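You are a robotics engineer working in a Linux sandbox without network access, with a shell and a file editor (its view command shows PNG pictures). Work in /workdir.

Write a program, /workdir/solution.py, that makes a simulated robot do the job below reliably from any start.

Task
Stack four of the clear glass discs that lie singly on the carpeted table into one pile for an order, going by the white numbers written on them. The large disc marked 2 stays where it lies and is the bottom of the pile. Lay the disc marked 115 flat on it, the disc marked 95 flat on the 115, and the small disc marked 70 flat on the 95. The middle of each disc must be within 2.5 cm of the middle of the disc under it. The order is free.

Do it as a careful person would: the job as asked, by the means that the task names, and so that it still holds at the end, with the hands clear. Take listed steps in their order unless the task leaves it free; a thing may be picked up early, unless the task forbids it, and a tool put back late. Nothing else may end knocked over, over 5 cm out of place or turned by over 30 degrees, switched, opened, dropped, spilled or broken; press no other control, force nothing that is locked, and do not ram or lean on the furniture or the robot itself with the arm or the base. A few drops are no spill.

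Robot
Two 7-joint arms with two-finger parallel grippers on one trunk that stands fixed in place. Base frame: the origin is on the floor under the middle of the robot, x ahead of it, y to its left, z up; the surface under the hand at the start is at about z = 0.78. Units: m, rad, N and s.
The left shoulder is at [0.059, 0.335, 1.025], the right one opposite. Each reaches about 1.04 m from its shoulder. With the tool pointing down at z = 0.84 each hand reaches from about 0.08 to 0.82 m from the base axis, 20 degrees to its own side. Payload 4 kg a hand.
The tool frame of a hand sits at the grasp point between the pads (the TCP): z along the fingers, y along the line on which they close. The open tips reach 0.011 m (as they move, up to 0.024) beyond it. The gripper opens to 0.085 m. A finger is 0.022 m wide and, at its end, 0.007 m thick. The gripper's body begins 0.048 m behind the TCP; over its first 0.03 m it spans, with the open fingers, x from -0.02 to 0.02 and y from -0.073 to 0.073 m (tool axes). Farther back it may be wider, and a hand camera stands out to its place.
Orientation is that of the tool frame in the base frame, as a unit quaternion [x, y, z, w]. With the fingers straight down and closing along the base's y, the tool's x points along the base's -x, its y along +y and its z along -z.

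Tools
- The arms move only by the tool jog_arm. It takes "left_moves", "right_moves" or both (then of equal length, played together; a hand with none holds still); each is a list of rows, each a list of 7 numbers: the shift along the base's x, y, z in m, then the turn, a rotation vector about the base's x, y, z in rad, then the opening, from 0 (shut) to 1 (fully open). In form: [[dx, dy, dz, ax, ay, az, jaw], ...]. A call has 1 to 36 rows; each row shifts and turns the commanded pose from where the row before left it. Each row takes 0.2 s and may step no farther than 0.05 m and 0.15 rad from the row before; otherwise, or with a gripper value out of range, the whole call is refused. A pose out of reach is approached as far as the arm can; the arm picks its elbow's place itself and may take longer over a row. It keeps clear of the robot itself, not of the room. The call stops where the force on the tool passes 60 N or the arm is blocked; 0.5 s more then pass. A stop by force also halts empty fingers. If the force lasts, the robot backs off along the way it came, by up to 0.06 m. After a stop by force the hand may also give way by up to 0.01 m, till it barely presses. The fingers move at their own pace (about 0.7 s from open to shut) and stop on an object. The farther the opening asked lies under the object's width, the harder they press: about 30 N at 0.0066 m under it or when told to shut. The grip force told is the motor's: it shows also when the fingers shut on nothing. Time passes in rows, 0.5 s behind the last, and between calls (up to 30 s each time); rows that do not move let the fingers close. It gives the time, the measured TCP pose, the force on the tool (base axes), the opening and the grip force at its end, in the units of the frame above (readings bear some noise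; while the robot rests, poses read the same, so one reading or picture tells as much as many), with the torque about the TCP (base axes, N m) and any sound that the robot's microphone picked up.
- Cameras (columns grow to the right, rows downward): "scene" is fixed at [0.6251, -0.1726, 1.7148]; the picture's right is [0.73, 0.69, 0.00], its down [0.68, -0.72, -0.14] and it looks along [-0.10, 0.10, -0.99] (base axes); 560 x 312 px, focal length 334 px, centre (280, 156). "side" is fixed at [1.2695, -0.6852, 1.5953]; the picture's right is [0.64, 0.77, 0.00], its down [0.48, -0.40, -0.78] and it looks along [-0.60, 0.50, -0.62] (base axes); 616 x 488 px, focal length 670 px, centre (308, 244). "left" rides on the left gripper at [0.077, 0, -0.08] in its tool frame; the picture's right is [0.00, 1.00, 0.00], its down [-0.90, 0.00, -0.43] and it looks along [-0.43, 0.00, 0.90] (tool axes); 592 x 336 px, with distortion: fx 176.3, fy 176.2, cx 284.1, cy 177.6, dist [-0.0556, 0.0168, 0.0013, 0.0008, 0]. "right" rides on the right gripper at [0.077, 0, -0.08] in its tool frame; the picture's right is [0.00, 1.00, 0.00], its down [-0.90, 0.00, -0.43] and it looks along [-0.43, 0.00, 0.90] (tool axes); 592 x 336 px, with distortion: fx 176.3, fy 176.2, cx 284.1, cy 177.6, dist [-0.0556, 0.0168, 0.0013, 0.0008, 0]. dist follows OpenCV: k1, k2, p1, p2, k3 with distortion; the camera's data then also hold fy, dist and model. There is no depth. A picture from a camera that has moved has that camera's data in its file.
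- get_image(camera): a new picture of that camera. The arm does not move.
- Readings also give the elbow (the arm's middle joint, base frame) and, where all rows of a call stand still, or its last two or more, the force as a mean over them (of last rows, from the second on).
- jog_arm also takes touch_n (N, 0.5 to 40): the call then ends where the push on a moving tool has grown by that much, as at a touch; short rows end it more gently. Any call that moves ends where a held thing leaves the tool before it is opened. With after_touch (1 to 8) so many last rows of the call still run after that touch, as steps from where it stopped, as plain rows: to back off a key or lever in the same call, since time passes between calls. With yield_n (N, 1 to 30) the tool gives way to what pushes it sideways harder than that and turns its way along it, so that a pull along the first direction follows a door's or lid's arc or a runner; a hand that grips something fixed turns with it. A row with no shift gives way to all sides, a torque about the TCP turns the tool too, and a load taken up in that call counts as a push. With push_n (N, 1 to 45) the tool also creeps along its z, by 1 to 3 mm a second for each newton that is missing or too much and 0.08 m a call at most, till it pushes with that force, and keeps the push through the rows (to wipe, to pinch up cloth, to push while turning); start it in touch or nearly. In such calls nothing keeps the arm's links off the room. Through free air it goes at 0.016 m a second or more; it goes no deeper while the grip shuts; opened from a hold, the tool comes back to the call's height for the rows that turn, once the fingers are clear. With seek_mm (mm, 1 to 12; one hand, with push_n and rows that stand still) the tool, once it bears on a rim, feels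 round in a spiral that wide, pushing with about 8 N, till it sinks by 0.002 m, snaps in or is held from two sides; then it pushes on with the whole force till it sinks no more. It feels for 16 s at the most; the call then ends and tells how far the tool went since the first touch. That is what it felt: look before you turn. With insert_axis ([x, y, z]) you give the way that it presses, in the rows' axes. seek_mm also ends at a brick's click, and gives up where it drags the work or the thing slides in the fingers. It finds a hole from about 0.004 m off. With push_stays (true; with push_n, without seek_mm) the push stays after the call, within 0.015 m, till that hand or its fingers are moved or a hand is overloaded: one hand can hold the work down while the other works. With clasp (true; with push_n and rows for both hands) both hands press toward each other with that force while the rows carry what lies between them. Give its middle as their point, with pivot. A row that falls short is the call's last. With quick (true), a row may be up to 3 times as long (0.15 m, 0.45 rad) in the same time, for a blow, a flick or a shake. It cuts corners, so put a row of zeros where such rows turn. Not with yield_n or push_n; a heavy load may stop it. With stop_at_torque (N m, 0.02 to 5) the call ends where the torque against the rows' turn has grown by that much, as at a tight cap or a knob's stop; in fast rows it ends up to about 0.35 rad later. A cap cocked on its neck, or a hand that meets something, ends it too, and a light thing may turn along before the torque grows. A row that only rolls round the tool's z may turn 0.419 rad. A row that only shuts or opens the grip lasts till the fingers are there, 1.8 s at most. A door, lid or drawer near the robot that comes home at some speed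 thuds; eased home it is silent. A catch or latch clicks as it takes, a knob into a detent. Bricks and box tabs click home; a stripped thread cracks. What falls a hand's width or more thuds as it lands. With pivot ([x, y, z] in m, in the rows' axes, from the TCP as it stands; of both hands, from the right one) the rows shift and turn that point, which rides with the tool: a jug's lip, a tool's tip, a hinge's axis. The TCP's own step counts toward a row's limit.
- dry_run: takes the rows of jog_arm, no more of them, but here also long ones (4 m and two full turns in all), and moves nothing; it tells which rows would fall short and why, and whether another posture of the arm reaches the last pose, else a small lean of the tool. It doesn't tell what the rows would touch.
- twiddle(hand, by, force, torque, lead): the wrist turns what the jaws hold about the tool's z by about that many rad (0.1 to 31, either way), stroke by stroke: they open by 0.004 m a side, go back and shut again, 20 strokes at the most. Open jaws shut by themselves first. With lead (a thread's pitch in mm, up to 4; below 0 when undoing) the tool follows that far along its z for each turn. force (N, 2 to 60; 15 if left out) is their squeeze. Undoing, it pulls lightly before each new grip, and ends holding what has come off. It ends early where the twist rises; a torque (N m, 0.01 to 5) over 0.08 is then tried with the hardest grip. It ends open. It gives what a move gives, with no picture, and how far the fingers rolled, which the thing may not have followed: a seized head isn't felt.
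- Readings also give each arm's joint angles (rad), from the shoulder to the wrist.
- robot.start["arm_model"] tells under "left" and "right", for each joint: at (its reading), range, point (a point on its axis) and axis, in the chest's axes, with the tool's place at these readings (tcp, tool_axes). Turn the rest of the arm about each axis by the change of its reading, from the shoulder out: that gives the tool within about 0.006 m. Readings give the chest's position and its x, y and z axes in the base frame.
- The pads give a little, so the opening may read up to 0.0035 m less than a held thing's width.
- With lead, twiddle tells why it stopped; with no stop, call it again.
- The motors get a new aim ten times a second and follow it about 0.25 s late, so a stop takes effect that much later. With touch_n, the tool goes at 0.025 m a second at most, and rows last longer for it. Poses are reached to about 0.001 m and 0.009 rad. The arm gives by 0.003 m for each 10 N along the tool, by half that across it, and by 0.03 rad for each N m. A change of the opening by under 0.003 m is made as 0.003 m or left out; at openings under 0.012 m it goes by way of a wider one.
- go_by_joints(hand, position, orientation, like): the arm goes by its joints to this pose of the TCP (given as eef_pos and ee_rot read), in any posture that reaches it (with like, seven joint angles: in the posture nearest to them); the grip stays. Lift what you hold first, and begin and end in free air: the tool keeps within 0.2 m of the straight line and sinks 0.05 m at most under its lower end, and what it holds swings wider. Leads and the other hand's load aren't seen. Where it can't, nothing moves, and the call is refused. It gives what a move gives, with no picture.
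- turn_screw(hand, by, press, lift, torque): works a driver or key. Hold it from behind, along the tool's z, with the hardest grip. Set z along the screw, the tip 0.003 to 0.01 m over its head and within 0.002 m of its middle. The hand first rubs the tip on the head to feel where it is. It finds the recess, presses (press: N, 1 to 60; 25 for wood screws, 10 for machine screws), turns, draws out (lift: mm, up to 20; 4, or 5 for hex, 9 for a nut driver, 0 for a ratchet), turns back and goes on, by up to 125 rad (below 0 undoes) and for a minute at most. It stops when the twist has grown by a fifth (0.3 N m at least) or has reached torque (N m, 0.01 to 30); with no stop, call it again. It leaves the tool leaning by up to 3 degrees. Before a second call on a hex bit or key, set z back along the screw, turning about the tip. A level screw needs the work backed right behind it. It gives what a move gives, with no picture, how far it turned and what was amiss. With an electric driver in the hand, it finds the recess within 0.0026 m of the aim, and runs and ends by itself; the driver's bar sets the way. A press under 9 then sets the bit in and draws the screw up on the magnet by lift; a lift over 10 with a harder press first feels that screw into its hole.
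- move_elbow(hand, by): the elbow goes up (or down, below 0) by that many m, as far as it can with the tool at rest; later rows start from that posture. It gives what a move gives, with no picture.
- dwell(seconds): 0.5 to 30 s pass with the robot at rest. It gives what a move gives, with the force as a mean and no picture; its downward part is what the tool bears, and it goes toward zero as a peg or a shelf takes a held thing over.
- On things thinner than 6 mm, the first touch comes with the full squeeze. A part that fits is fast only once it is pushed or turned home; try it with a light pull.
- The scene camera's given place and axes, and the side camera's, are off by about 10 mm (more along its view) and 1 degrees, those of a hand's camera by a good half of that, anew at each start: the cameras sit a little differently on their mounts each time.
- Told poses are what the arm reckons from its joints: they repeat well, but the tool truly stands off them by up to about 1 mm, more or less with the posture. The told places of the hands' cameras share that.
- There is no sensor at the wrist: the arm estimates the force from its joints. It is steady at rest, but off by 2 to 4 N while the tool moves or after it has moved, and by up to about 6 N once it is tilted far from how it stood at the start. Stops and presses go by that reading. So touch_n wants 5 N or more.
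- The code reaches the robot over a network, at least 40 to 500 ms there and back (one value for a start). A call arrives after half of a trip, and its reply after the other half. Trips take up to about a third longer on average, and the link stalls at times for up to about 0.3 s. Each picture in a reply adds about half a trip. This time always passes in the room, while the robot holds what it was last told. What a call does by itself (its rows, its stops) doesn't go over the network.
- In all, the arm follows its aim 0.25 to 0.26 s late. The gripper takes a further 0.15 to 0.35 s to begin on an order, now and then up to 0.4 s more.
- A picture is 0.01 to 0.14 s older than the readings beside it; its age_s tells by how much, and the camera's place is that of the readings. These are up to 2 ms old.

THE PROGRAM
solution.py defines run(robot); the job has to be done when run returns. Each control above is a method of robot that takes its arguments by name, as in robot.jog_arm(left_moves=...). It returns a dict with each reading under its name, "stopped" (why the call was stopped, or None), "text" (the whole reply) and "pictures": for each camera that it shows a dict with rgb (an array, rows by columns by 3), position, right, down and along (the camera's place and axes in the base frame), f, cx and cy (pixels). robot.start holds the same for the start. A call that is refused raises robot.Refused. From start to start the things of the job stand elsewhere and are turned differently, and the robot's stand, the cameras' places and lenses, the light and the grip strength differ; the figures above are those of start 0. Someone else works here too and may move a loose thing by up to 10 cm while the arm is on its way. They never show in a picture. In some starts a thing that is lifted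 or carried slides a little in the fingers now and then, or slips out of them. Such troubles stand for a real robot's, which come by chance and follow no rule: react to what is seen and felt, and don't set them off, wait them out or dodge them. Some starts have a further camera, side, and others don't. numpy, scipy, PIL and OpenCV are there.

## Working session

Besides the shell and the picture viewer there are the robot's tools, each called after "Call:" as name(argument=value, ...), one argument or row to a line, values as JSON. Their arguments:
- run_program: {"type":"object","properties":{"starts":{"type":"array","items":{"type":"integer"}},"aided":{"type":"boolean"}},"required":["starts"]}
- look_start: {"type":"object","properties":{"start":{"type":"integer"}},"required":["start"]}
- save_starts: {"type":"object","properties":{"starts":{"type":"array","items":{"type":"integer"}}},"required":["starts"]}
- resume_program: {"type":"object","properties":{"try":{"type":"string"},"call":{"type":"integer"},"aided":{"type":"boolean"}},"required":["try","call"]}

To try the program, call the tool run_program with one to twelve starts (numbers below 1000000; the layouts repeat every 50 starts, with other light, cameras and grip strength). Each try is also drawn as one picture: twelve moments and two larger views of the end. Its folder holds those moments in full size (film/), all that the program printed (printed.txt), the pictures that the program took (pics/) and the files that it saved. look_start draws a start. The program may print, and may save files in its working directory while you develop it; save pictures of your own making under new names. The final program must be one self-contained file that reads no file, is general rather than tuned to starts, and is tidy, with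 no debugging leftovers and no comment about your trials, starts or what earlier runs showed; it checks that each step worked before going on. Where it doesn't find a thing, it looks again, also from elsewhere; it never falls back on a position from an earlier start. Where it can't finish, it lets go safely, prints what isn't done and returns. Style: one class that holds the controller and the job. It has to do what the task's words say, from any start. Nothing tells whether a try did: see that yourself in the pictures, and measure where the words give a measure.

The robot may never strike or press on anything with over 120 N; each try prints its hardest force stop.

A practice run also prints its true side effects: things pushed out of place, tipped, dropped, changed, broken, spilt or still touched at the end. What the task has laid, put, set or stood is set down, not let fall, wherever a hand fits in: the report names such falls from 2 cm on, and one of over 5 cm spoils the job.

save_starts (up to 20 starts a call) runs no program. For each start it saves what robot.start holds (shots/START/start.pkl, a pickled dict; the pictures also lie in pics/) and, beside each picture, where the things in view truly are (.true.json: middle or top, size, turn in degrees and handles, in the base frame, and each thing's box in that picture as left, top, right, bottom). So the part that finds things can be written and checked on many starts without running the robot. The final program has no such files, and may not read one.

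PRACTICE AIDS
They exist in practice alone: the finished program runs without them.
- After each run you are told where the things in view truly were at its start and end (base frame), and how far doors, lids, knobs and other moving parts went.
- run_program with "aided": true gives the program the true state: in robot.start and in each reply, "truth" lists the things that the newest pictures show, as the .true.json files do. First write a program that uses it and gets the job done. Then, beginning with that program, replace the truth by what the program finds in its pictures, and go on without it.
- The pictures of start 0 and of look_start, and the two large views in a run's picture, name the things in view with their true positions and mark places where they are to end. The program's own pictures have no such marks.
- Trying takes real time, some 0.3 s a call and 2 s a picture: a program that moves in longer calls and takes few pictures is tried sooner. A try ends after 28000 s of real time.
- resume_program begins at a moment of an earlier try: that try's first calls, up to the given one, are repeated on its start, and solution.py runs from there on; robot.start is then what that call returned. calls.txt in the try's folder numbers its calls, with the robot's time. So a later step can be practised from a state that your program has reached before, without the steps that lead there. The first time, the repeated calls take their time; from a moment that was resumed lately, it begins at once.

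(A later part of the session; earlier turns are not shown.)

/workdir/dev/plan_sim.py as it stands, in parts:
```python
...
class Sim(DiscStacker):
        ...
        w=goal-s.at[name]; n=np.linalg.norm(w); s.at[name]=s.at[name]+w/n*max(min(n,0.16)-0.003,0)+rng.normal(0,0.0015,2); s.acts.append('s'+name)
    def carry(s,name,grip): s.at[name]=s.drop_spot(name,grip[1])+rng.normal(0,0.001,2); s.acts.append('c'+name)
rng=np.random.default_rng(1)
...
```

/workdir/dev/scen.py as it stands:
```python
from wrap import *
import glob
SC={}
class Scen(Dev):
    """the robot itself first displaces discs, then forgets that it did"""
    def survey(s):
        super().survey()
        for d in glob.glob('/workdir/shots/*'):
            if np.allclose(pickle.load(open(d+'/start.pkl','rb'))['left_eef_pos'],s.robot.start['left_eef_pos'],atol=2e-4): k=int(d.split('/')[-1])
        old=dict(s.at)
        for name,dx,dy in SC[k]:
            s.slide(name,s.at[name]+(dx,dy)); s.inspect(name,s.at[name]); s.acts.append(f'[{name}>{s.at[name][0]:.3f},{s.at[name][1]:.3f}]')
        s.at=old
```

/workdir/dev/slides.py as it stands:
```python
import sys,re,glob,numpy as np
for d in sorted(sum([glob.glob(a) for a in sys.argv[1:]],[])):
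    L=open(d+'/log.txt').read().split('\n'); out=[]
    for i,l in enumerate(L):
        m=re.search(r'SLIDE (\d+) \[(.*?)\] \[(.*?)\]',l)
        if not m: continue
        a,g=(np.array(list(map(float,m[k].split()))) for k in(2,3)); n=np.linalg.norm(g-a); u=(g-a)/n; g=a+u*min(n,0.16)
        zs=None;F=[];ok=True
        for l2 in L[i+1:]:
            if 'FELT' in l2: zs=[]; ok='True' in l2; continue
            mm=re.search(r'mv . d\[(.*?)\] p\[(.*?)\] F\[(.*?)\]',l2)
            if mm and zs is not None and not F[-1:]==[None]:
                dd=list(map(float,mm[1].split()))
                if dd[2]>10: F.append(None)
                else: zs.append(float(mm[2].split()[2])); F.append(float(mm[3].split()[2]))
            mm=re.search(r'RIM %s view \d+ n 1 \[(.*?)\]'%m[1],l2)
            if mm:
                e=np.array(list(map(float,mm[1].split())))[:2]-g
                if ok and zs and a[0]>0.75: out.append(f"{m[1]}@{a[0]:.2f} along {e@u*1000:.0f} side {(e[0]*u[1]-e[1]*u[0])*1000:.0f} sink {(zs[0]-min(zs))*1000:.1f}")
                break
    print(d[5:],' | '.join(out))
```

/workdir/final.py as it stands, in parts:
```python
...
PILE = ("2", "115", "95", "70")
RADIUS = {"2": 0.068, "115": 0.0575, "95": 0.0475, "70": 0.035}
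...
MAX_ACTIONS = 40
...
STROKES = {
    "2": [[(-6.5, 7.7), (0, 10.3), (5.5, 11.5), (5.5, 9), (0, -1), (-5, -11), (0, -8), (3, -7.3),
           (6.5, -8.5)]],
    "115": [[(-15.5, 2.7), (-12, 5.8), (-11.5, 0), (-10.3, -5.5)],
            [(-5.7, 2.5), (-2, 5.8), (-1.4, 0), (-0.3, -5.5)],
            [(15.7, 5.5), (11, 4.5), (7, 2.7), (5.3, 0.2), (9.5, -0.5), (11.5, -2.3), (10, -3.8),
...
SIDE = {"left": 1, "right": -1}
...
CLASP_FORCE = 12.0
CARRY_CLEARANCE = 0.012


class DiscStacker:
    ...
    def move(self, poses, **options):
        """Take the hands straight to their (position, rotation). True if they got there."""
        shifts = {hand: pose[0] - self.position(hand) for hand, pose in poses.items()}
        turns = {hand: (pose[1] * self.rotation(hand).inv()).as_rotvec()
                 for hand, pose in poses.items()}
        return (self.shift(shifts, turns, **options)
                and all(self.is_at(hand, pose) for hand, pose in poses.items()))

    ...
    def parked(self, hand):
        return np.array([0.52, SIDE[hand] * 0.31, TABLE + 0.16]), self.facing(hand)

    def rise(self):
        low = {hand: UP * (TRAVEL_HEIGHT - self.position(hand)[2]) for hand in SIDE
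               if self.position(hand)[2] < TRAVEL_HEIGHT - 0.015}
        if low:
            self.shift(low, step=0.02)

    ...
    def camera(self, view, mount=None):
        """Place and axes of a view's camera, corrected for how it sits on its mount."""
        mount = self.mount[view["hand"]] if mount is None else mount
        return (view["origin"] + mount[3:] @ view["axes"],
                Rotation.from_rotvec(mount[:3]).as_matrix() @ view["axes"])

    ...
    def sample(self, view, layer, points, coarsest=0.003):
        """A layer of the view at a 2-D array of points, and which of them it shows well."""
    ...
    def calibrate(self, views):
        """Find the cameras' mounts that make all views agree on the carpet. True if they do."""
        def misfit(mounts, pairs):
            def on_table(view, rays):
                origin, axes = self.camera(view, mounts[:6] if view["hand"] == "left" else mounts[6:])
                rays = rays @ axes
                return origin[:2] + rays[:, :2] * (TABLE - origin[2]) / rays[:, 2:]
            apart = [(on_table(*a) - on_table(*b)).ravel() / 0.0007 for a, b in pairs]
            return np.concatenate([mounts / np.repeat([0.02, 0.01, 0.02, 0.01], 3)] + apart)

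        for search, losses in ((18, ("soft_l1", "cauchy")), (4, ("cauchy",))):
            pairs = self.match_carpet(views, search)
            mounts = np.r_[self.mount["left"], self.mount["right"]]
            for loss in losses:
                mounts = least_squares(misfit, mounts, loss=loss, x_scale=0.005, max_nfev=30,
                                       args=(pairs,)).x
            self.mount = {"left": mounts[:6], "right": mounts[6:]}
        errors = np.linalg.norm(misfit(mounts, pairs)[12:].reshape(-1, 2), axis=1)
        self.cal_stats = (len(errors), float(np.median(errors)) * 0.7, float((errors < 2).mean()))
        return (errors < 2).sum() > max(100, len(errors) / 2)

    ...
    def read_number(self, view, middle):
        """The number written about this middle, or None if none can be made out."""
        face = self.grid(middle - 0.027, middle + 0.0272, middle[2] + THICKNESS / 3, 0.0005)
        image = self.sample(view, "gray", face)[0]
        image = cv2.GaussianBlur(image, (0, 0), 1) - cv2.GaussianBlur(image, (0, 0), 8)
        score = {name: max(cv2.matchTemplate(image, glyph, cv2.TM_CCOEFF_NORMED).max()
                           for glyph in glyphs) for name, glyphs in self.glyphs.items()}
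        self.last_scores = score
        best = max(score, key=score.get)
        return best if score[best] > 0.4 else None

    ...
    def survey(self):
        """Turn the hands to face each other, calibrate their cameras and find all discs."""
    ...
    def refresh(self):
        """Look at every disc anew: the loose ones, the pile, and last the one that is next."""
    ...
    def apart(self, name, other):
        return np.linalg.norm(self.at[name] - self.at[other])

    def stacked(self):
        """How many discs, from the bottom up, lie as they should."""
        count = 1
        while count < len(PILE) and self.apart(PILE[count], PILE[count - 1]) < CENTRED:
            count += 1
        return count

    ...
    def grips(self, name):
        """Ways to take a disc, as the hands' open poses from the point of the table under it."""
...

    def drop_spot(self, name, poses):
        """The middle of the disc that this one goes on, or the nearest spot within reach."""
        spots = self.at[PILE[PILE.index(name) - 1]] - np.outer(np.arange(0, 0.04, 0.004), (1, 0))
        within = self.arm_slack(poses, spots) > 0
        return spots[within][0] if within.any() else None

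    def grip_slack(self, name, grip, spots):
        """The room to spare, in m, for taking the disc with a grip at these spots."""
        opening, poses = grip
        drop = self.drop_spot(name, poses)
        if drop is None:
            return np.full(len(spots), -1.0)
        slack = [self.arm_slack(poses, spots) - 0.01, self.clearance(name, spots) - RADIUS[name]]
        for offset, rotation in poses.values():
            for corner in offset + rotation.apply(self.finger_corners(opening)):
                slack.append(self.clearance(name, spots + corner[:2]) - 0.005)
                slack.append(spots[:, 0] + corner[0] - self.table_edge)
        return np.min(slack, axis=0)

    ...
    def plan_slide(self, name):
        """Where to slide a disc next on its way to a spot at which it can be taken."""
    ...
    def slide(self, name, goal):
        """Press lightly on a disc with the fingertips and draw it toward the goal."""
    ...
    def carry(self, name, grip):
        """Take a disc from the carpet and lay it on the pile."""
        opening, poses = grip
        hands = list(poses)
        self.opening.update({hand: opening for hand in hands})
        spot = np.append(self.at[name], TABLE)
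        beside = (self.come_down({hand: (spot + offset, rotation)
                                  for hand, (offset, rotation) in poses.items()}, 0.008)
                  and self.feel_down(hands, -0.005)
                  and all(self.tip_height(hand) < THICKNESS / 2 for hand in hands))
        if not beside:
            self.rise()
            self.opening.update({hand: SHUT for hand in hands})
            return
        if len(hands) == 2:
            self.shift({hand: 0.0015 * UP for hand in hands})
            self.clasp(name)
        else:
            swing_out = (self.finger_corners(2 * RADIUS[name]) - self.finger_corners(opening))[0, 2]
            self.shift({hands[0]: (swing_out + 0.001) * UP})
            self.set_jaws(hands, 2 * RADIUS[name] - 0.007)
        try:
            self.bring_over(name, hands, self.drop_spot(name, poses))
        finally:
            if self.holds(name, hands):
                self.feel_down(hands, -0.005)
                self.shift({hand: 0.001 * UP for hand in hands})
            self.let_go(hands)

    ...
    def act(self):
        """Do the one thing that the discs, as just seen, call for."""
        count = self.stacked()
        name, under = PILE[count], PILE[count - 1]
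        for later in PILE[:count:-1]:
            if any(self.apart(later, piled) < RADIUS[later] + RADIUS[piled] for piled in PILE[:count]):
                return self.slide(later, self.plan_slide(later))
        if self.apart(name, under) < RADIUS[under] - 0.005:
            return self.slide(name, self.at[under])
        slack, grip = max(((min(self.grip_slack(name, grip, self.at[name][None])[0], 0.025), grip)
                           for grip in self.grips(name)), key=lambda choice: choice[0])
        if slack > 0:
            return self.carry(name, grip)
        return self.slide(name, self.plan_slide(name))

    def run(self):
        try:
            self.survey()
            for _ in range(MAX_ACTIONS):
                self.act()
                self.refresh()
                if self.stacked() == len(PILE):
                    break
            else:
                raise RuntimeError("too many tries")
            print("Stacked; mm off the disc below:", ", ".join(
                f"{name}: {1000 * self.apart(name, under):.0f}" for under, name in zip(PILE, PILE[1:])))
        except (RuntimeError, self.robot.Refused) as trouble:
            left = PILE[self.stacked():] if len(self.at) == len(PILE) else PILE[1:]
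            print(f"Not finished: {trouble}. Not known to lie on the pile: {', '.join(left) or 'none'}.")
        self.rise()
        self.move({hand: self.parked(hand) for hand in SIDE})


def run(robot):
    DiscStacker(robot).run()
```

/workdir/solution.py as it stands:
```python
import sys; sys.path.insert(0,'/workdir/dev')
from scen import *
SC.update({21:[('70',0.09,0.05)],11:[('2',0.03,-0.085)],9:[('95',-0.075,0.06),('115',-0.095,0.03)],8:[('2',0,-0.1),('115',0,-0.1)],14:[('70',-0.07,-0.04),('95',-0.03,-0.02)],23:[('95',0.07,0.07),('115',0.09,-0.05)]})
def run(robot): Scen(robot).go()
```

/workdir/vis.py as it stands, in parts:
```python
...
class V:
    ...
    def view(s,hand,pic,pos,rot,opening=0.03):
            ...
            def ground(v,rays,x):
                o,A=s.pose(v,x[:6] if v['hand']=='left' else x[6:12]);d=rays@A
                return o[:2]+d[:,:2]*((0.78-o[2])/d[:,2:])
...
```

Call:
run_program(
  starts=[21,11,9,8,14,23],
  aided=true,
)

```text
start 21: the program ran to its end; ended at 417 s after 313 calls; force stops 0; side effects: none; picture: runs/019_start21/film.png
truly, at the start (base frame, m): raw glass disc middle [0.727, -0.286, 0.782], turned -175.0 degrees; raw glass disc middle [0.63, 0.0, 0.782], turned -90.0 degrees; seamed glass disc middle [0.617, 0.173, 0.782], turned 48.0 degrees; seamed glass disc middle [0.892, -0.038, 0.782], turned -161.0 degrees
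truly, at the end (base frame, m): raw glass disc middle [0.629, 0.0, 0.787], turned -175.0 degrees; raw glass disc middle [0.63, 0.0, 0.782], turned -90.0 degrees; seamed glass disc middle [0.628, -0.001, 0.792], turned 48.0 degrees; seamed glass disc middle [0.63, 0.0, 0.797], turned -161.0 degrees; curled sandpaper middle [0.921, -0.432, 0.801], its own corners [[0.958, -0.457, 0.83], [0.883, -0.41, 0.83], [0.892, -0.394, 0.81], [0.967, -0.44, 0.809]], 36% lying open
Stacked; mm off the disc below: 115: 1, 95: 1, 70: 2
s70 [70>0.955,-0.003] s115 c115 c95 s70 s70 c70 t 417.2 pics 38

start 11: the program ran to its end; ended at 432 s after 310 calls; force stops 0; side effects: disc was pushed out of place; picture: runs/019_start11/film.png
truly, at the start (base frame, m): raw glass disc middle [0.699, -0.226, 0.782], turned 73.0 degrees; raw glass disc middle [0.63, 0.0, 0.782], turned -90.0 degrees; seamed glass disc middle [0.783, 0.094, 0.782], turned 50.0 degrees; seamed glass disc middle [0.842, -0.042, 0.782], turned -1.0 degrees
truly, at the end (base frame, m): raw glass disc middle [0.657, -0.071, 0.787], turned 74.0 degrees; raw glass disc middle [0.659, -0.072, 0.782], turned -92.0 degrees; seamed glass disc middle [0.655, -0.071, 0.792], turned 50.0 degrees; seamed glass disc middle [0.656, -0.07, 0.797], turned -1.0 degrees; curled sandpaper middle [0.921, -0.432, 0.801], its own corners [[0.958, -0.457, 0.83], [0.883, -0.41, 0.83], [0.892, -0.394, 0.81], [0.967, -0.44, 0.809]], 36% lying open
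Stacked; mm off the disc below: 115: 2, 95: 2, 70: 0
s2 [2>0.659,-0.072] s115 c115 s95 c95 s70 c70 t 432.1 pics 38

start 9: the program ran to its end; ended at 507 s after 306 calls; force stops 0; side effects: none; picture: runs/019_start9/film.png
truly, at the start (base frame, m): raw glass disc middle [0.564, -0.274, 0.782], turned 112.0 degrees; raw glass disc middle [0.53, 0.0, 0.782], turned -90.0 degrees; seamed glass disc middle [0.523, 0.146, 0.782], turned 70.0 degrees; seamed glass disc middle [0.792, -0.032, 0.782], turned 116.0 degrees
truly, at the end (base frame, m): raw glass disc middle [0.53, 0.0, 0.787], turned 113.0 degrees; raw glass disc middle [0.53, 0.0, 0.782], turned -90.0 degrees; seamed glass disc middle [0.529, 0.0, 0.792], turned 70.0 degrees; seamed glass disc middle [0.531, 0.001, 0.797], turned 117.0 degrees; curled sandpaper middle [0.821, -0.432, 0.801], its own corners [[0.858, -0.457, 0.83], [0.783, -0.41, 0.83], [0.792, -0.394, 0.81], [0.867, -0.44, 0.809]], 36% lying open; crumpled tissue middle [0.734, -0.6, 0.796], its own corners [[0.705, -0.575, 0.78], [0.711, -0.629, 0.792], [0.756, -0.62, 0.78], [0.76, -0.59, 0.79]], 26% lying open; raw glass disc middle [0.87, 0.464, 0.792], turned -10.0 degrees; raw glass disc middle [0.87, 0.467, 0.787], turned -50.0 degrees; raw glass disc middle [0.87, 0.47, 0.782], turned -90.0 degrees
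Stacked; mm off the disc below: 115: 1, 95: 2, 70: 2
s95 [95>0.448,0.207] s115 [115>0.471,-0.243] s115 c115 c95 s70 c70 t 506.7 pics 37

start 8: the program ran to its end; ended at 463 s after 398 calls; force stops 0; side effects: disc was pushed out of place; picture: runs/019_start8/film.png
truly, at the start (base frame, m): raw glass disc middle [0.657, -0.359, 0.782], turned -179.0 degrees; raw glass disc middle [0.58, -0.05, 0.782], turned -90.0 degrees; seamed glass disc middle [0.563, 0.121, 0.782], turned -139.0 degrees; seamed glass disc middle [0.773, -0.073, 0.782], turned -20.0 degrees
truly, at the end (base frame, m): raw glass disc middle [0.583, -0.138, 0.787], turned -169.0 degrees; raw glass disc middle [0.584, -0.139, 0.782], turned -92.0 degrees; seamed glass disc middle [0.581, -0.138, 0.792], turned -138.0 degrees; seamed glass disc middle [0.581, -0.138, 0.797], turned -3.0 degrees; curled sandpaper middle [0.871, -0.482, 0.801], its own corners [[0.908, -0.507, 0.83], [0.833, -0.46, 0.83], [0.842, -0.444, 0.81], [0.917, -0.49, 0.809]], 36% lying open
Stacked; mm off the disc below: 115: 1, 95: 2, 70: 1
s2 [2>0.584,-0.138] s115 [115>0.656,-0.454] s115 s115 s115 c115 c95 s70 c70 c70 t 462.6 pics 48

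start 14: the program ran to its end; ended at 336 s after 276 calls; force stops 0; side effects: none; picture: runs/019_start14/film.png
truly, at the start (base frame, m): raw glass disc middle [0.661, -0.352, 0.782], turned -159.0 degrees; raw glass disc middle [0.58, -0.05, 0.782], turned -90.0 degrees; seamed glass disc middle [0.729, 0.04, 0.782], turned 151.0 degrees; seamed glass disc middle [0.78, -0.114, 0.782], turned -39.0 degrees
truly, at the end (base frame, m): raw glass disc middle [0.579, -0.05, 0.787], turned -148.0 degrees; raw glass disc middle [0.58, -0.05, 0.782], turned -90.0 degrees; seamed glass disc middle [0.578, -0.049, 0.792], turned 148.0 degrees; seamed glass disc middle [0.577, -0.048, 0.797], turned -39.0 degrees; curled sandpaper middle [0.871, -0.482, 0.801], its own corners [[0.908, -0.507, 0.83], [0.833, -0.46, 0.83], [0.842, -0.444, 0.81], [0.917, -0.49, 0.809]], 36% lying open; raw glass disc middle [0.92, 0.414, 0.792], turned -10.0 degrees; raw glass disc middle [0.92, 0.417, 0.787], turned -50.0 degrees; raw glass disc middle [0.92, 0.42, 0.782], turned -90.0 degrees
Stacked; mm off the disc below: 115: 1, 95: 2, 70: 1
s70 [70>0.711,-0.153] s95 [95>0.703,0.022] s115 c115 c95 c70 t 335.9 pics 35

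start 23: the program ran to its end; ended at 581 s after 397 calls; force stops 0; side effects: none; picture: runs/019_start23/film.png
truly, at the start (base frame, m): raw glass disc middle [0.621, -0.169, 0.782], turned 53.0 degrees; raw glass disc middle [0.58, 0.05, 0.782], turned -90.0 degrees; seamed glass disc middle [0.721, 0.18, 0.782], turned 78.0 degrees; seamed glass disc middle [0.839, 0.007, 0.782], turned 14.0 degrees; curled sandpaper middle [0.871, -0.382, 0.801], its own corners [[0.908, -0.407, 0.83], [0.833, -0.36, 0.83], [0.842, -0.344, 0.81], [0.918, -0.39, 0.809]], 36% lying open; crumpled tissue middle [0.784, -0.55, 0.796], its own corners [[0.755, -0.525, 0.78], [0.761, -0.579, 0.792], [0.806, -0.57, 0.78], [0.81, -0.54, 0.79]], 26% lying open
truly, at the end (base frame, m): raw glass disc middle [0.58, 0.051, 0.787], turned 62.0 degrees; raw glass disc middle [0.58, 0.05, 0.782], turned -90.0 degrees; seamed glass disc middle [0.579, 0.051, 0.792], turned 81.0 degrees; seamed glass disc middle [0.581, 0.05, 0.797], turned 14.0 degrees; crumpled tissue middle [0.784, -0.55, 0.796], its own corners [[0.755, -0.525, 0.78], [0.761, -0.579, 0.792], [0.806, -0.57, 0.78], [0.81, -0.54, 0.79]], 26% lying open; curled sandpaper middle [0.871, -0.382, 0.801], its own corners [[0.908, -0.407, 0.83], [0.833, -0.36, 0.83], [0.842, -0.344, 0.81], [0.918, -0.39, 0.809]], 36% lying open
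Stacked; mm off the disc below: 115: 1, 95: 1, 70: 2
s95 [95>0.782,0.239] s115 [115>0.701,-0.218] c115 s115 c115 s95 s95 c95 s70 c70 t 580.7 pics 47
```

```bash
cd /workdir && python3 dev/summ.py 'runs/019_*' | cut -c1-330; python3 dev/slides.py 'runs/019_*'; for s in 8 9; do grep -E "SLIDE|CARRY|HELD|stopped" runs/019_start$s/log.txt | sed -E "s/\{'(left|right)'.*//; s/'name.*'centre'//; s/'size.*'tilt'//" | cut -c1-150; done
```

```text
019_start8 cal  True 1812 0.44 0.82 | multi 0.80 hit 0.97 cov 0.50 err 1.4 num 0.85/0.49 | sw 6 q3 0.09 q7 -2.58 F 15
     slide 4.0 4.0 !-0.2 3.9 3.9 3.4 | carry -1.0/-0.9 4.0/4.3 -0.9/-0.9 9.1/9.1 -0.4 -0.2 14.7 | span -1.0 -1.2 -0.9 -0.9 | tilt 0 1 !0 0 [409.7]stopped in row 3 (right hand): the held thing left the tool; the commanded pose is now the measured one ['stopped in row 3 (right hand): the held thin
019_start9 cal  True 1466 0.41 0.89 | multi 0.73 hit 0.96 cov 0.67 err 2.1 num 0.80/0.48 | sw 6 q3 0.09 q7 -2.44 F 16
     slide 4.1 3.7 !-0.1 2.3 | carry -0.7/-1.1 4.4/3.6 -0.8/-1.3 9.4/8.3 -0.8 14.2 | span -2.2 -2.0 -1.3 -1.6 | tilt 1 0 0
019_start11 cal  True 1710 0.41 0.82 | multi 0.75 hit 0.94 cov 0.68 err 1.4 num 0.61/0.46 | sw 6 q3 0.15 q7 -2.56 F 16
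     slide 4.0 4.1 3.2 3.2 | carry -0.9/-0.6 4.1/4.5 -1.1/-0.7 9.2/9.6 0.0 15.5 | span -1.0 -0.8 -1.0 -1.1 | tilt 0 1 0
019_start14 cal  True 1437 0.37 0.85 | multi 0.70 hit 0.94 cov 1.00 err 1.4 num 0.81/0.48 | sw 6 q3 0.10 q7 -2.31 F 17
     slide 4.1 3.6 4.5 | carry -0.6/-0.3 4.2/5.0 -0.8/-0.1 9.4/9.7 0.2 15.2 | span -1.8 -1.9 -1.7 -2.0 | tilt 0 0 0
019_start21 cal  True 1465 0.40 0.80 | multi 0.65 hit 0.93 cov 1.00 err 3.4 num 0.77/0.47 | sw 6 q3 0.17 q7 -2.40 F 16
     slide 2.7 4.0 2.7 3.1 | carry -1.4/-0.9 3.8/4.2 -1.1/-0.8 8.8/9.5 -0.0 14.9 | span -1.4 -1.5 -1.4 -1.4 | tilt 1 0 0 [126.5]['right hand out of reach, approached as far as the arm can: row 3 (row 3: joint 4 at its end (1 is at the shoulder); short by 0.007 m and 0.0 rad)'] [127.4]['right hand out of reach, approached as far 
019_start23 cal  True 1498 0.44 0.87 | multi 0.74 hit 0.94 cov 0.68 err 1.5 num 0.74/0.48 | sw 6 q3 0.15 q7 -2.37 F 14
     slide 3.7 4.0 4.1 4.1 4.1 2.9 | carry -0.7/3.6 -0.5/-0.7 4.8/4.6 -0.4/-0.8 9.6/9.5 0.2 15.2 | span -1.5 -1.3 -1.3 -1.4 | tilt 1 1 0
019_start11 95@0.78 along -1 side 0 sink 0.2 | 70@0.84 along -0 side -1 sink 0.4
019_start14 70@0.78 along -2 side -0 sink 0.2
019_start21 70@0.89 along -34 side 1 sink 0.3 | 70@0.95 along 1 side 1 sink 0.4 | 70@0.81 along 0 side -1 sink 0.0
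019_start23 95@0.78 along -3 side 1 sink 0.1 | 70@0.84 along -1 side -0 sink 0.1
019_start8 70@0.77 along -0 side -0 sink 0.1
019_start9 70@0.79 along -1 side -1 sink 0.1
[87.5] SLIDE 2 [ 0.5791 -0.0495] [ 0.5791 -0.1495]
[110.3] SLIDE 115 [ 0.6563 -0.3583] [ 0.6563 -0.4583]
[136.1] SLIDE 115 [ 0.6563 -0.3583] [ 0.547  -0.2345]
[172.9] SLIDE 115 [ 0.6564 -0.4543] [ 0.532  -0.2881]
[214.8] SLIDE 115 [ 0.5661 -0.326 ] [ 0.532  -0.2881]
[248.1] CARRY 115 [ 0.5344 -0.2887] 
[282.4] HELD True {: [0.584, -0.138, 0.793], : 0, 'foot_top_z': [0.79, 0.796]} drop [ 0.5834 -0.138 ]
[305.7] CARRY 95 [0.5625 0.1217] 
[344.8] HELD True {: [0.583, -0.138, 0.798], : 1, 'foot_top_z': [0.795, 0.801]} drop [ 0.5827 -0.1372]
[362.9] SLIDE 70 [ 0.7726 -0.0724] [ 0.687 -0.063]
[390.1] CARRY 70 [ 0.6871 -0.0634] 
[409.7]   mv r d[-35.4 -25.3  -0.6] p[ 0.6758 -0.0712  0.8231] F[ 1.  -0.7  0.3] o0.0629 stopped in row 3 (right hand): the held thing left the tool; 
[410.8] HELD False {: [0.682, -0.068, 0.782], : 0, 'foot_top_z': [0.78, 0.785]} drop [ 0.5807 -0.1372]
[421.5] CARRY 70 [ 0.6813 -0.0669] 
[446.8] HELD True {: [0.581, -0.139, 0.802], : 0, 'foot_top_z': [0.8, 0.805]} drop [ 0.5806 -0.1373]
[113.5] SLIDE 95 [0.5224 0.1466] [0.4474 0.2066]
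[147.4] SLIDE 115 [ 0.5629 -0.273 ] [ 0.4679 -0.243 ]
[180.8] SLIDE 115 [ 0.5629 -0.273 ] [ 0.542  -0.2341]
[235.2] CARRY 115 [ 0.4706 -0.2429] 
[285.5] HELD True {: [0.531, 0.001, 0.793], : 1, 'foot_top_z': [0.79, 0.796]} drop [0.5296 0.0009]
[317.0] CARRY 95 [0.4475 0.2065] 
[366.9] HELD True {: [0.53, 0.001, 0.797], : 0, 'foot_top_z': [0.795, 0.8]} drop [0.5301 0.0015]
[394.4] SLIDE 70 [ 0.7904 -0.031 ] [ 0.677  -0.0395]
[442.1] CARRY 70 [ 0.6782 -0.0405] 
[481.7] HELD True {: [0.531, 0.001, 0.802], : 0, 'foot_top_z': [0.8, 0.805]} drop [0.5291 0.001 ]
```

```bash
cd /workdir && python3 - <<'E'
s=open('final.py').read()
def rep(a,b,n=1):
    global s
    assert s.count(a)==n,(a,s.count(a)); s=s.replace(a,b)
rep('''    def drop_spot(self, name, poses):
        """The middle of the disc that this one goes on, or the nearest spot within reach."""
        spots = self.at[PILE[PILE.index(name) - 1]] - np.outer(np.arange(0, 0.04, 0.004), (1, 0))
''','''    def drop_spot(self, poses):
        """The middle of the pile's top disc, or the nearest spot within reach of this grip."""
        spots = self.at[PILE[self.stacked() - 1]] - np.outer(np.arange(0, 0.04, 0.004), (1, 0))
''')
rep('''        drop = self.drop_spot(name, poses)
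        if drop is None:
''','''        if self.drop_spot(poses) is None:
''')
rep("self.drop_spot(name, poses))","self.drop_spot(poses))")
open('dev/final_dbg.py','w').write(s)
rep("        self.cal_stats = (len(errors), float(np.median(errors)) * 0.7, float((errors < 2).mean()))\n","")
rep("        self.last_scores = score\n","")
open('final.py','w').write(s)
E
sed -i 's/s.drop_spot(name,grip\[1\])/s.drop_spot(grip[1])/' dev/plan_sim.py
awk 'length>100{print FILENAME": "FNR": "length": "$0}' final.py; wc -l final.py; python3 -m pyflakes final.py 2>&1 | head
```

```text
final.py: 314: 102:                     in_b.append(ground[i, j] + cell * np.array([u + du - search, v + dv - search, 0]))
final.py: 324: 102:                 origin, axes = self.camera(view, mounts[:6] if view["hand"] == "left" else mounts[6:])
final.py: 343: 101:         lines, seen = np.array([self.sample(view, "lines", ground) for view in views]).swapaxes(0, 1)
final.py: 385: 103:             x, y = (origins[:, :2] + rays[:, :2] * (rim[2] - origins[:, 2:]) / rays[:, 2:] - rim[:2]).T
final.py: 426: 101:             strokes = [np.int32((np.array(stroke) @ turn * 2 + 48) * 16) for stroke in STROKES[name]]
final.py: 427: 101:             ink = cv2.polylines(np.zeros((97, 97), np.uint8), strokes, False, 255, 4, cv2.LINE_AA, 4)
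final.py: 478: 102:         """Whether a rim is this disc's: by its number or, once that was read, by place or clarity."""
final.py: 597: 102:         cost = (-6 * np.minimum(slack, 0.025) + 0.5 * np.linalg.norm(spots - self.at[PILE[0]], axis=1)
final.py: 732: 103:             if any(self.apart(later, piled) < RADIUS[later] + RADIUS[piled] for piled in PILE[:count]):
final.py: 753: 104:                 f"{name}: {1000 * self.apart(name, under):.0f}" for under, name in zip(PILE, PILE[1:])))
final.py: 756: 105:             print(f"Not finished: {trouble}. Not known to lie on the pile: {', '.join(left) or 'none'}.")
762 final.py
python3.13: No module named pyflakes
```

```bash
cd /workdir && python3 - <<'E'
s=open('final.py').read()
def rep(a,b,n=1):
    global s
    assert s.count(a)==n,(a,s.count(a)); s=s.replace(a,b)
rep('''                    in_b.append(ground[i, j] + cell * np.array([u + du - search, v + dv - search, 0]))
''','''                    in_b.append(ground[i, j] + cell * np.r_[u + du - search, v + dv - search, 0])
''')
rep('''                origin, axes = self.camera(view, mounts[:6] if view["hand"] == "left" else mounts[6:])
''','''                mount = mounts[:6] if view["hand"] == "left" else mounts[6:]
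                origin, axes = self.camera(view, mount)
''')
rep('''        lines, seen = np.array([self.sample(view, "lines", ground) for view in views]).swapaxes(0, 1)
''','''        lines, seen = np.stack([self.sample(view, "lines", ground) for view in views], axis=1)
''')
rep('''            x, y = (origins[:, :2] + rays[:, :2] * (rim[2] - origins[:, 2:]) / rays[:, 2:] - rim[:2]).T
''','''            x, y, _ = (origins + rays * (rim[2] - origins[:, 2:]) / rays[:, 2:] - rim[:3]).T
''')
rep('''            strokes = [np.int32((np.array(stroke) @ turn * 2 + 48) * 16) for stroke in STROKES[name]]
            ink = cv2.polylines(np.zeros((97, 97), np.uint8), strokes, False, 255, 4, cv2.LINE_AA, 4)
''','''            strokes = [np.int32((np.array(line) @ turn * 2 + 48) * 16) for line in STROKES[name]]
            ink = np.zeros((97, 97), np.uint8)
            cv2.polylines(ink, strokes, False, 255, 4, cv2.LINE_AA, shift=4)
''')
rep('''"""Whether a rim is this disc's: by its number or, once that was read, by place or clarity."""''',
    '''"""Whether a rim is this disc's: by its number or, once known, by place or clarity."""''')
rep('''        cost = (-6 * np.minimum(slack, 0.025) + 0.5 * np.linalg.norm(spots - self.at[PILE[0]], axis=1)
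                + 3 * np.maximum(self.table_edge + RADIUS[name] - spots[:, 0], 0))
''','''        to_pile = np.linalg.norm(spots - self.at[PILE[0]], axis=1)
        overhang = np.maximum(self.table_edge + RADIUS[name] - spots[:, 0], 0)
        cost = 0.5 * to_pile + 3 * overhang - 6 * np.minimum(slack, AMPLE_SLACK)
''')
rep('''        for later in PILE[:count:-1]:
            if any(self.apart(later, piled) < RADIUS[later] + RADIUS[piled] for piled in PILE[:count]):
                return self.slide(later, self.plan_slide(later))
''','''        for later, piled in itertools.product(PILE[:count:-1], PILE[:count]):
            if self.apart(later, piled) < RADIUS[later] + RADIUS[piled]:
                return self.slide(later, self.plan_slide(later))
''')
rep('''        slack, grip = max(((min(self.grip_slack(name, grip, self.at[name][None])[0], 0.025), grip)
                           for grip in self.grips(name)), key=lambda choice: choice[0])
        if slack > 0:
            return self.carry(name, grip)
''','''        grips = list(self.grips(name))
        slack = [self.grip_slack(name, grip, self.at[name][None])[0] for grip in grips]
        if max(slack) > 0:
            return self.carry(name, grips[np.minimum(slack, AMPLE_SLACK).argmax()])
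''')
rep("CARRY_CLEARANCE = 0.012\n","CARRY_CLEARANCE = 0.012\nAMPLE_SLACK = 0.025\n")
a=s.index("    def run(self):"); b=s.index("def run(robot):")
s=s[:a]+'''    def build_pile(self):
        self.survey()
        for _ in range(MAX_ACTIONS):
            self.act()
            self.refresh()
            if self.stacked() == len(PILE):
                return
        raise RuntimeError("the discs did not end up where they were put")

    def run(self):
        try:
            self.build_pile()
            for under, name in zip(PILE, PILE[1:]):
                print(f"Disc {name} lies on {under}, {1000 * self.apart(name, under):.0f} mm off.")
        except (RuntimeError, self.robot.Refused) as trouble:
            open_steps = PILE[self.stacked():] if len(self.at) == len(PILE) else PILE[1:]
            print(f"Not finished: {trouble}.")
            print("Not stacked:", ", ".join(open_steps) or "none, but the last check failed")
        self.rise()
        self.move({hand: self.parked(hand) for hand in SIDE})


'''+s[b:]
open('final.py','w').write(s)
E
awk 'length>100{print FILENAME": "FNR": "length": "$0}' final.py; sed -n 1,62p final.py; sed -n 590,770p final.py
```

```text
"""Stack four clear glass discs into one pile, going by the numbers written on them.

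The hand cameras are calibrated against the carpet and then find each disc by its rim and number.
A disc that lies out of reach is slid nearer with a fingertip. The wide discs are clasped at the
rim between both hands, the small one is taken by one gripper. Each action is chosen from a fresh
look at all discs, so a disc that was moved or has slipped is simply dealt with again.
"""
import itertools

import cv2
import numpy as np
from scipy.optimize import least_squares
from scipy.sparse.csgraph import dijkstra
from scipy.spatial.transform import Rotation

# The discs from the bottom of the pile up. Lengths are in m unless stated.
PILE = ("2", "115", "95", "70")
RADIUS = {"2": 0.068, "115": 0.0575, "95": 0.0475, "70": 0.035}
THICKNESS = 0.005
CENTRED = 0.018
MAX_ACTIONS = 40

# Pen strokes of the written numbers, in mm about the middle of the disc.
STROKES = {
    "2": [[(-6.5, 7.7), (0, 10.3), (5.5, 11.5), (5.5, 9), (0, -1), (-5, -11), (0, -8), (3, -7.3),
           (6.5, -8.5)]],
    "115": [[(-15.5, 2.7), (-12, 5.8), (-11.5, 0), (-10.3, -5.5)],
            [(-5.7, 2.5), (-2, 5.8), (-1.4, 0), (-0.3, -5.5)],
            [(15.7, 5.5), (11, 4.5), (7, 2.7), (5.3, 0.2), (9.5, -0.5), (11.5, -2.3), (10, -3.8),
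             (7.7, -4.2)]],
    "95": [[(-6.5, 11), (-8.5, 14), (-11.5, 14.8), (-15, 13.3), (-16.2, 10.3), (-15, 7.5),
            (-12, 6.8), (-7, 8.5)],
           [(-3.7, 11.7), (-6, 6), (-7, 0), (-7.6, -6.7)],
           [(18, 12.3), (12, 10.8), (6, 8.3), (3, 4.7), (9, 3.7), (12, 1), (10.5, -0.8),
            (6.3, -1.2)]],
    "70": [[(-14.5, 6), (-9, 5.5), (-3.3, 6), (-5.7, 0), (-6.8, -5.3)],
           [(4.7, 6.5), (9, 6.7), (12, 4.7), (13, 1.3), (11, -3), (7.3, -4.7), (4.3, -2.7),
            (3.2, 1), (4.7, 6.5)]],
}

# The table and the part of it that is searched.
TABLE = 0.78
AREA = np.array([(0.25, -0.6), (1.05, 0.6)])
TRAVEL_HEIGHT = TABLE + 0.09

# The robot.
SIDE = {"left": 1, "right": -1}
UP = np.array([0.0, 0.0, 1.0])
WRIST_TO_TCP = 0.3095
EASY_REACH, FULL_REACH = 0.70, 0.727
SHUT, NARROW, WIDE = 0.0, 0.014, 0.085
FINGER_WIDTH, FINGER_THICKNESS = 0.022, 0.007

# The clasp between both hands: each touches the rim with the edges of its two fingers.
CLASP_LEAN = 0.035
CLASP_GAP = 0.006
CLASP_FORCE = 12.0
CARRY_CLEARANCE = 0.012
AMPLE_SLACK = 0.025


class DiscStacker:
            clear &= self.clearance(name, starts + share * (ends - starts)) >= needed
        return clear

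    def plan_slide(self, name):
        """Where to slide a disc next on its way to a spot at which it can be taken."""
        here = self.at[name]
        low = (self.table_edge + 0.035, self.at[PILE[0]][1] - 0.3)
        field = self.grid(low, self.at[PILE[0]] + 0.3, 0, 0.005)[..., :2]
        spots, stops = field.reshape(-1, 2), field[::5, ::5].reshape(-1, 2)
        slack = np.max([self.grip_slack(name, grip, spots) for grip in self.grips(name)], axis=0)
        to_pile = np.linalg.norm(spots - self.at[PILE[0]], axis=1)
        overhang = np.maximum(self.table_edge + RADIUS[name] - spots[:, 0], 0)
        cost = 0.5 * to_pile + 3 * overhang - 6 * np.minimum(slack, AMPLE_SLACK)
        spots, cost = spots[slack > 0.003], cost[slack > 0.003]
        direct = np.where(self.can_slide(name, here, spots),
                          cost + np.linalg.norm(spots - here, axis=1), np.inf)
        if np.isfinite(direct).any():
            return spots[direct.argmin()]
        best = np.argsort(cost)[::len(cost) // 150 + 1]
        nodes = np.vstack([spots[best], stops, here])
        legs = np.linalg.norm(nodes[:, None] - nodes, axis=-1) + 0.1
        way, previous = dijkstra(legs * self.can_slide(name, nodes[:, None], nodes),
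                                 indices=len(nodes) - 1, return_predecessors=True)
        total = way[:len(best)] + cost[best]
        if not np.isfinite(total).any():
            raise RuntimeError(f"disc {name} can't be brought to where the hands can take it")
        node = total.argmin()
        while previous[node] != len(nodes) - 1:
            node = previous[node]
        return nodes[node]

    # ------------------------------------------------------------------ handling

    def slide(self, name, goal):
        """Press lightly on a disc with the fingertips and draw it toward the goal."""
        way = goal - self.at[name]
        length = np.linalg.norm(way)
        ahead = np.append(way / length, 0)
        length = min(length, 0.16)
        start = np.append(self.at[name], TABLE + THICKNESS) + 0.4 * RADIUS[name] * ahead
        ends = [start, start + length * ahead]
        hand = "left" if ends[0][1] + ends[1][1] > 0 else "right"
        rotation = self.lean_to_reach(hand, ends, 0.025 * UP, self.facing(hand)) * self.facing(hand)
        overlaps = self.clearance(name, self.at[name]) < RADIUS[name]
        above = 0.006 + overlaps * PILE.index(name) * THICKNESS
        if (self.come_down({hand: (start - self.fingertip(rotation, SHUT), rotation)}, above)
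                and self.feel_down([hand], 0.0005)):
            count = int(np.ceil(length / 0.02))
            sunk = -0.001
            for _ in range(count):
                height = self.position(hand)[2]
                if not self.shift({hand: ahead * length / count + sunk * UP}, step=0.005):
                    break
                sunk = self.position(hand)[2] - height
                self.at[name] = self.at[name] + ahead[:2] * length / count
        self.shift({hand: 0.015 * UP}, step=0.005)
        self.rise()

    def middle(self, hands):
        return np.mean([self.position(hand)[:2] for hand in hands], axis=0)

    def clasp_line(self):
        """Distance between both TCPs, and the level direction from the right one to the left."""
        line = (self.position("left") - self.position("right")) * (1, 1, 0)
        return np.linalg.norm(line), line / np.linalg.norm(line)

    def spread(self, by, rise=0.0):
        across = self.clasp_line()[1]
        self.shift({hand: SIDE[hand] * by * across + rise * UP for hand in SIDE}, step=0.002)

    def clasp(self, name):
        """Bring both hands to the rim and press them on it."""
        def squeeze():
            return (self.force("left") - self.force("right")) @ self.clasp_line()[1] / 2

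        unloaded = squeeze()
        self.spread((self.clasp_span(name) - 0.008 - self.clasp_line()[0]) / 2)
        for _ in range(5):
            if squeeze() - unloaded > CLASP_FORCE or not self.holds(name, list(SIDE)):
                break
            self.spread(-0.001)

    def holds(self, name, hands):
        if len(hands) == 2:
            return -0.005 < self.clasp_line()[0] - self.clasp_span(name) < 0.003
        return abs(self.reading[f"{hands[0]}_opening"] - 2 * RADIUS[name]) < 0.004

    def let_go(self, hands):
        if len(hands) == 2:
            self.spread(0.013, rise=0.006)
        else:
            self.set_jaws(hands, WIDE)
        self.shift({hand: 0.015 * UP for hand in hands}, step=0.005)
        self.rise()
        self.opening.update({hand: SHUT for hand in hands})

    def carry(self, name, grip):
        """Take a disc from the carpet and lay it on the pile."""
        opening, poses = grip
        hands = list(poses)
        self.opening.update({hand: opening for hand in hands})
        spot = np.append(self.at[name], TABLE)
        beside = (self.come_down({hand: (spot + offset, rotation)
                                  for hand, (offset, rotation) in poses.items()}, 0.008)
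                  and self.feel_down(hands, -0.005)
                  and all(self.tip_height(hand) < THICKNESS / 2 for hand in hands))
        if not beside:
            self.rise()
            self.opening.update({hand: SHUT for hand in hands})
            return
        if len(hands) == 2:
            self.shift({hand: 0.0015 * UP for hand in hands})
            self.clasp(name)
        else:
            swing_out = (self.finger_corners(2 * RADIUS[name]) - self.finger_corners(opening))[0, 2]
            self.shift({hands[0]: (swing_out + 0.001) * UP})
            self.set_jaws(hands, 2 * RADIUS[name] - 0.007)
        try:
            self.bring_over(name, hands, self.drop_spot(poses))
        finally:
            if self.holds(name, hands):
                self.feel_down(hands, -0.005)
                self.shift({hand: 0.001 * UP for hand in hands})
            self.let_go(hands)

    def bring_over(self, name, hands, drop):
        """Lift the disc, keep it level and bring it to just above the pile while it stays held."""
        base = {hand: self.position(hand)[2] + PILE.index(name) * THICKNESS for hand in hands}
        legs = int(np.linalg.norm(drop - self.at[name]) / 0.05) + 1
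        start = self.middle(hands)
        route = [(start + (drop - start) * leg / legs, CARRY_CLEARANCE) for leg in range(legs + 1)]
        for spot, clearance in route[:1] + route + [(drop, 0.005)]:
            shifts = {hand: np.append(spot - self.middle(hands),
                                      base[hand] + clearance - self.position(hand)[2])
                      for hand in hands}
            if not self.holds(name, hands) or not self.shift(shifts, step=0.006):
                break
        self.at[name] = self.middle(hands)

    # ------------------------------------------------------------------ the job

    def act(self):
        """Do the one thing that the discs, as just seen, call for."""
        count = self.stacked()
        name, under = PILE[count], PILE[count - 1]
        for later, piled in itertools.product(PILE[:count:-1], PILE[:count]):
            if self.apart(later, piled) < RADIUS[later] + RADIUS[piled]:
                return self.slide(later, self.plan_slide(later))
        if self.apart(name, under) < RADIUS[under] - 0.005:
            return self.slide(name, self.at[under])
        grips = list(self.grips(name))
        slack = [self.grip_slack(name, grip, self.at[name][None])[0] for grip in grips]
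        if max(slack) > 0:
            return self.carry(name, grips[np.minimum(slack, AMPLE_SLACK).argmax()])
        return self.slide(name, self.plan_slide(name))

    def build_pile(self):
        self.survey()
        for _ in range(MAX_ACTIONS):
            self.act()
            self.refresh()
            if self.stacked() == len(PILE):
                return
        raise RuntimeError("the discs did not end up where they were put")

    def run(self):
        try:
            self.build_pile()
            for under, name in zip(PILE, PILE[1:]):
                print(f"Disc {name} lies on {under}, {1000 * self.apart(name, under):.0f} mm off.")
        except (RuntimeError, self.robot.Refused) as trouble:
            open_steps = PILE[self.stacked():] if len(self.at) == len(PILE) else PILE[1:]
            print(f"Not finished: {trouble}.")
            print("Not stacked:", ", ".join(open_steps) or "none, but the last check failed")
        self.rise()
        self.move({hand: self.parked(hand) for hand in SIDE})


def run(robot):
    DiscStacker(robot).run()
```

```bash
cd /workdir && python3 dev/plan_sim.py 4 move && cp final.py solution.py && grep -n "open(\|truth\|pickle\|last_scores\|cal_stats" solution.py; python3 -c "import solution; print('ok')"
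```

```text
Counter({('2', True): 30, ('115', True): 30, ('95', True): 30, ('70', True): 30}) 0.6679010391235352
ok
```

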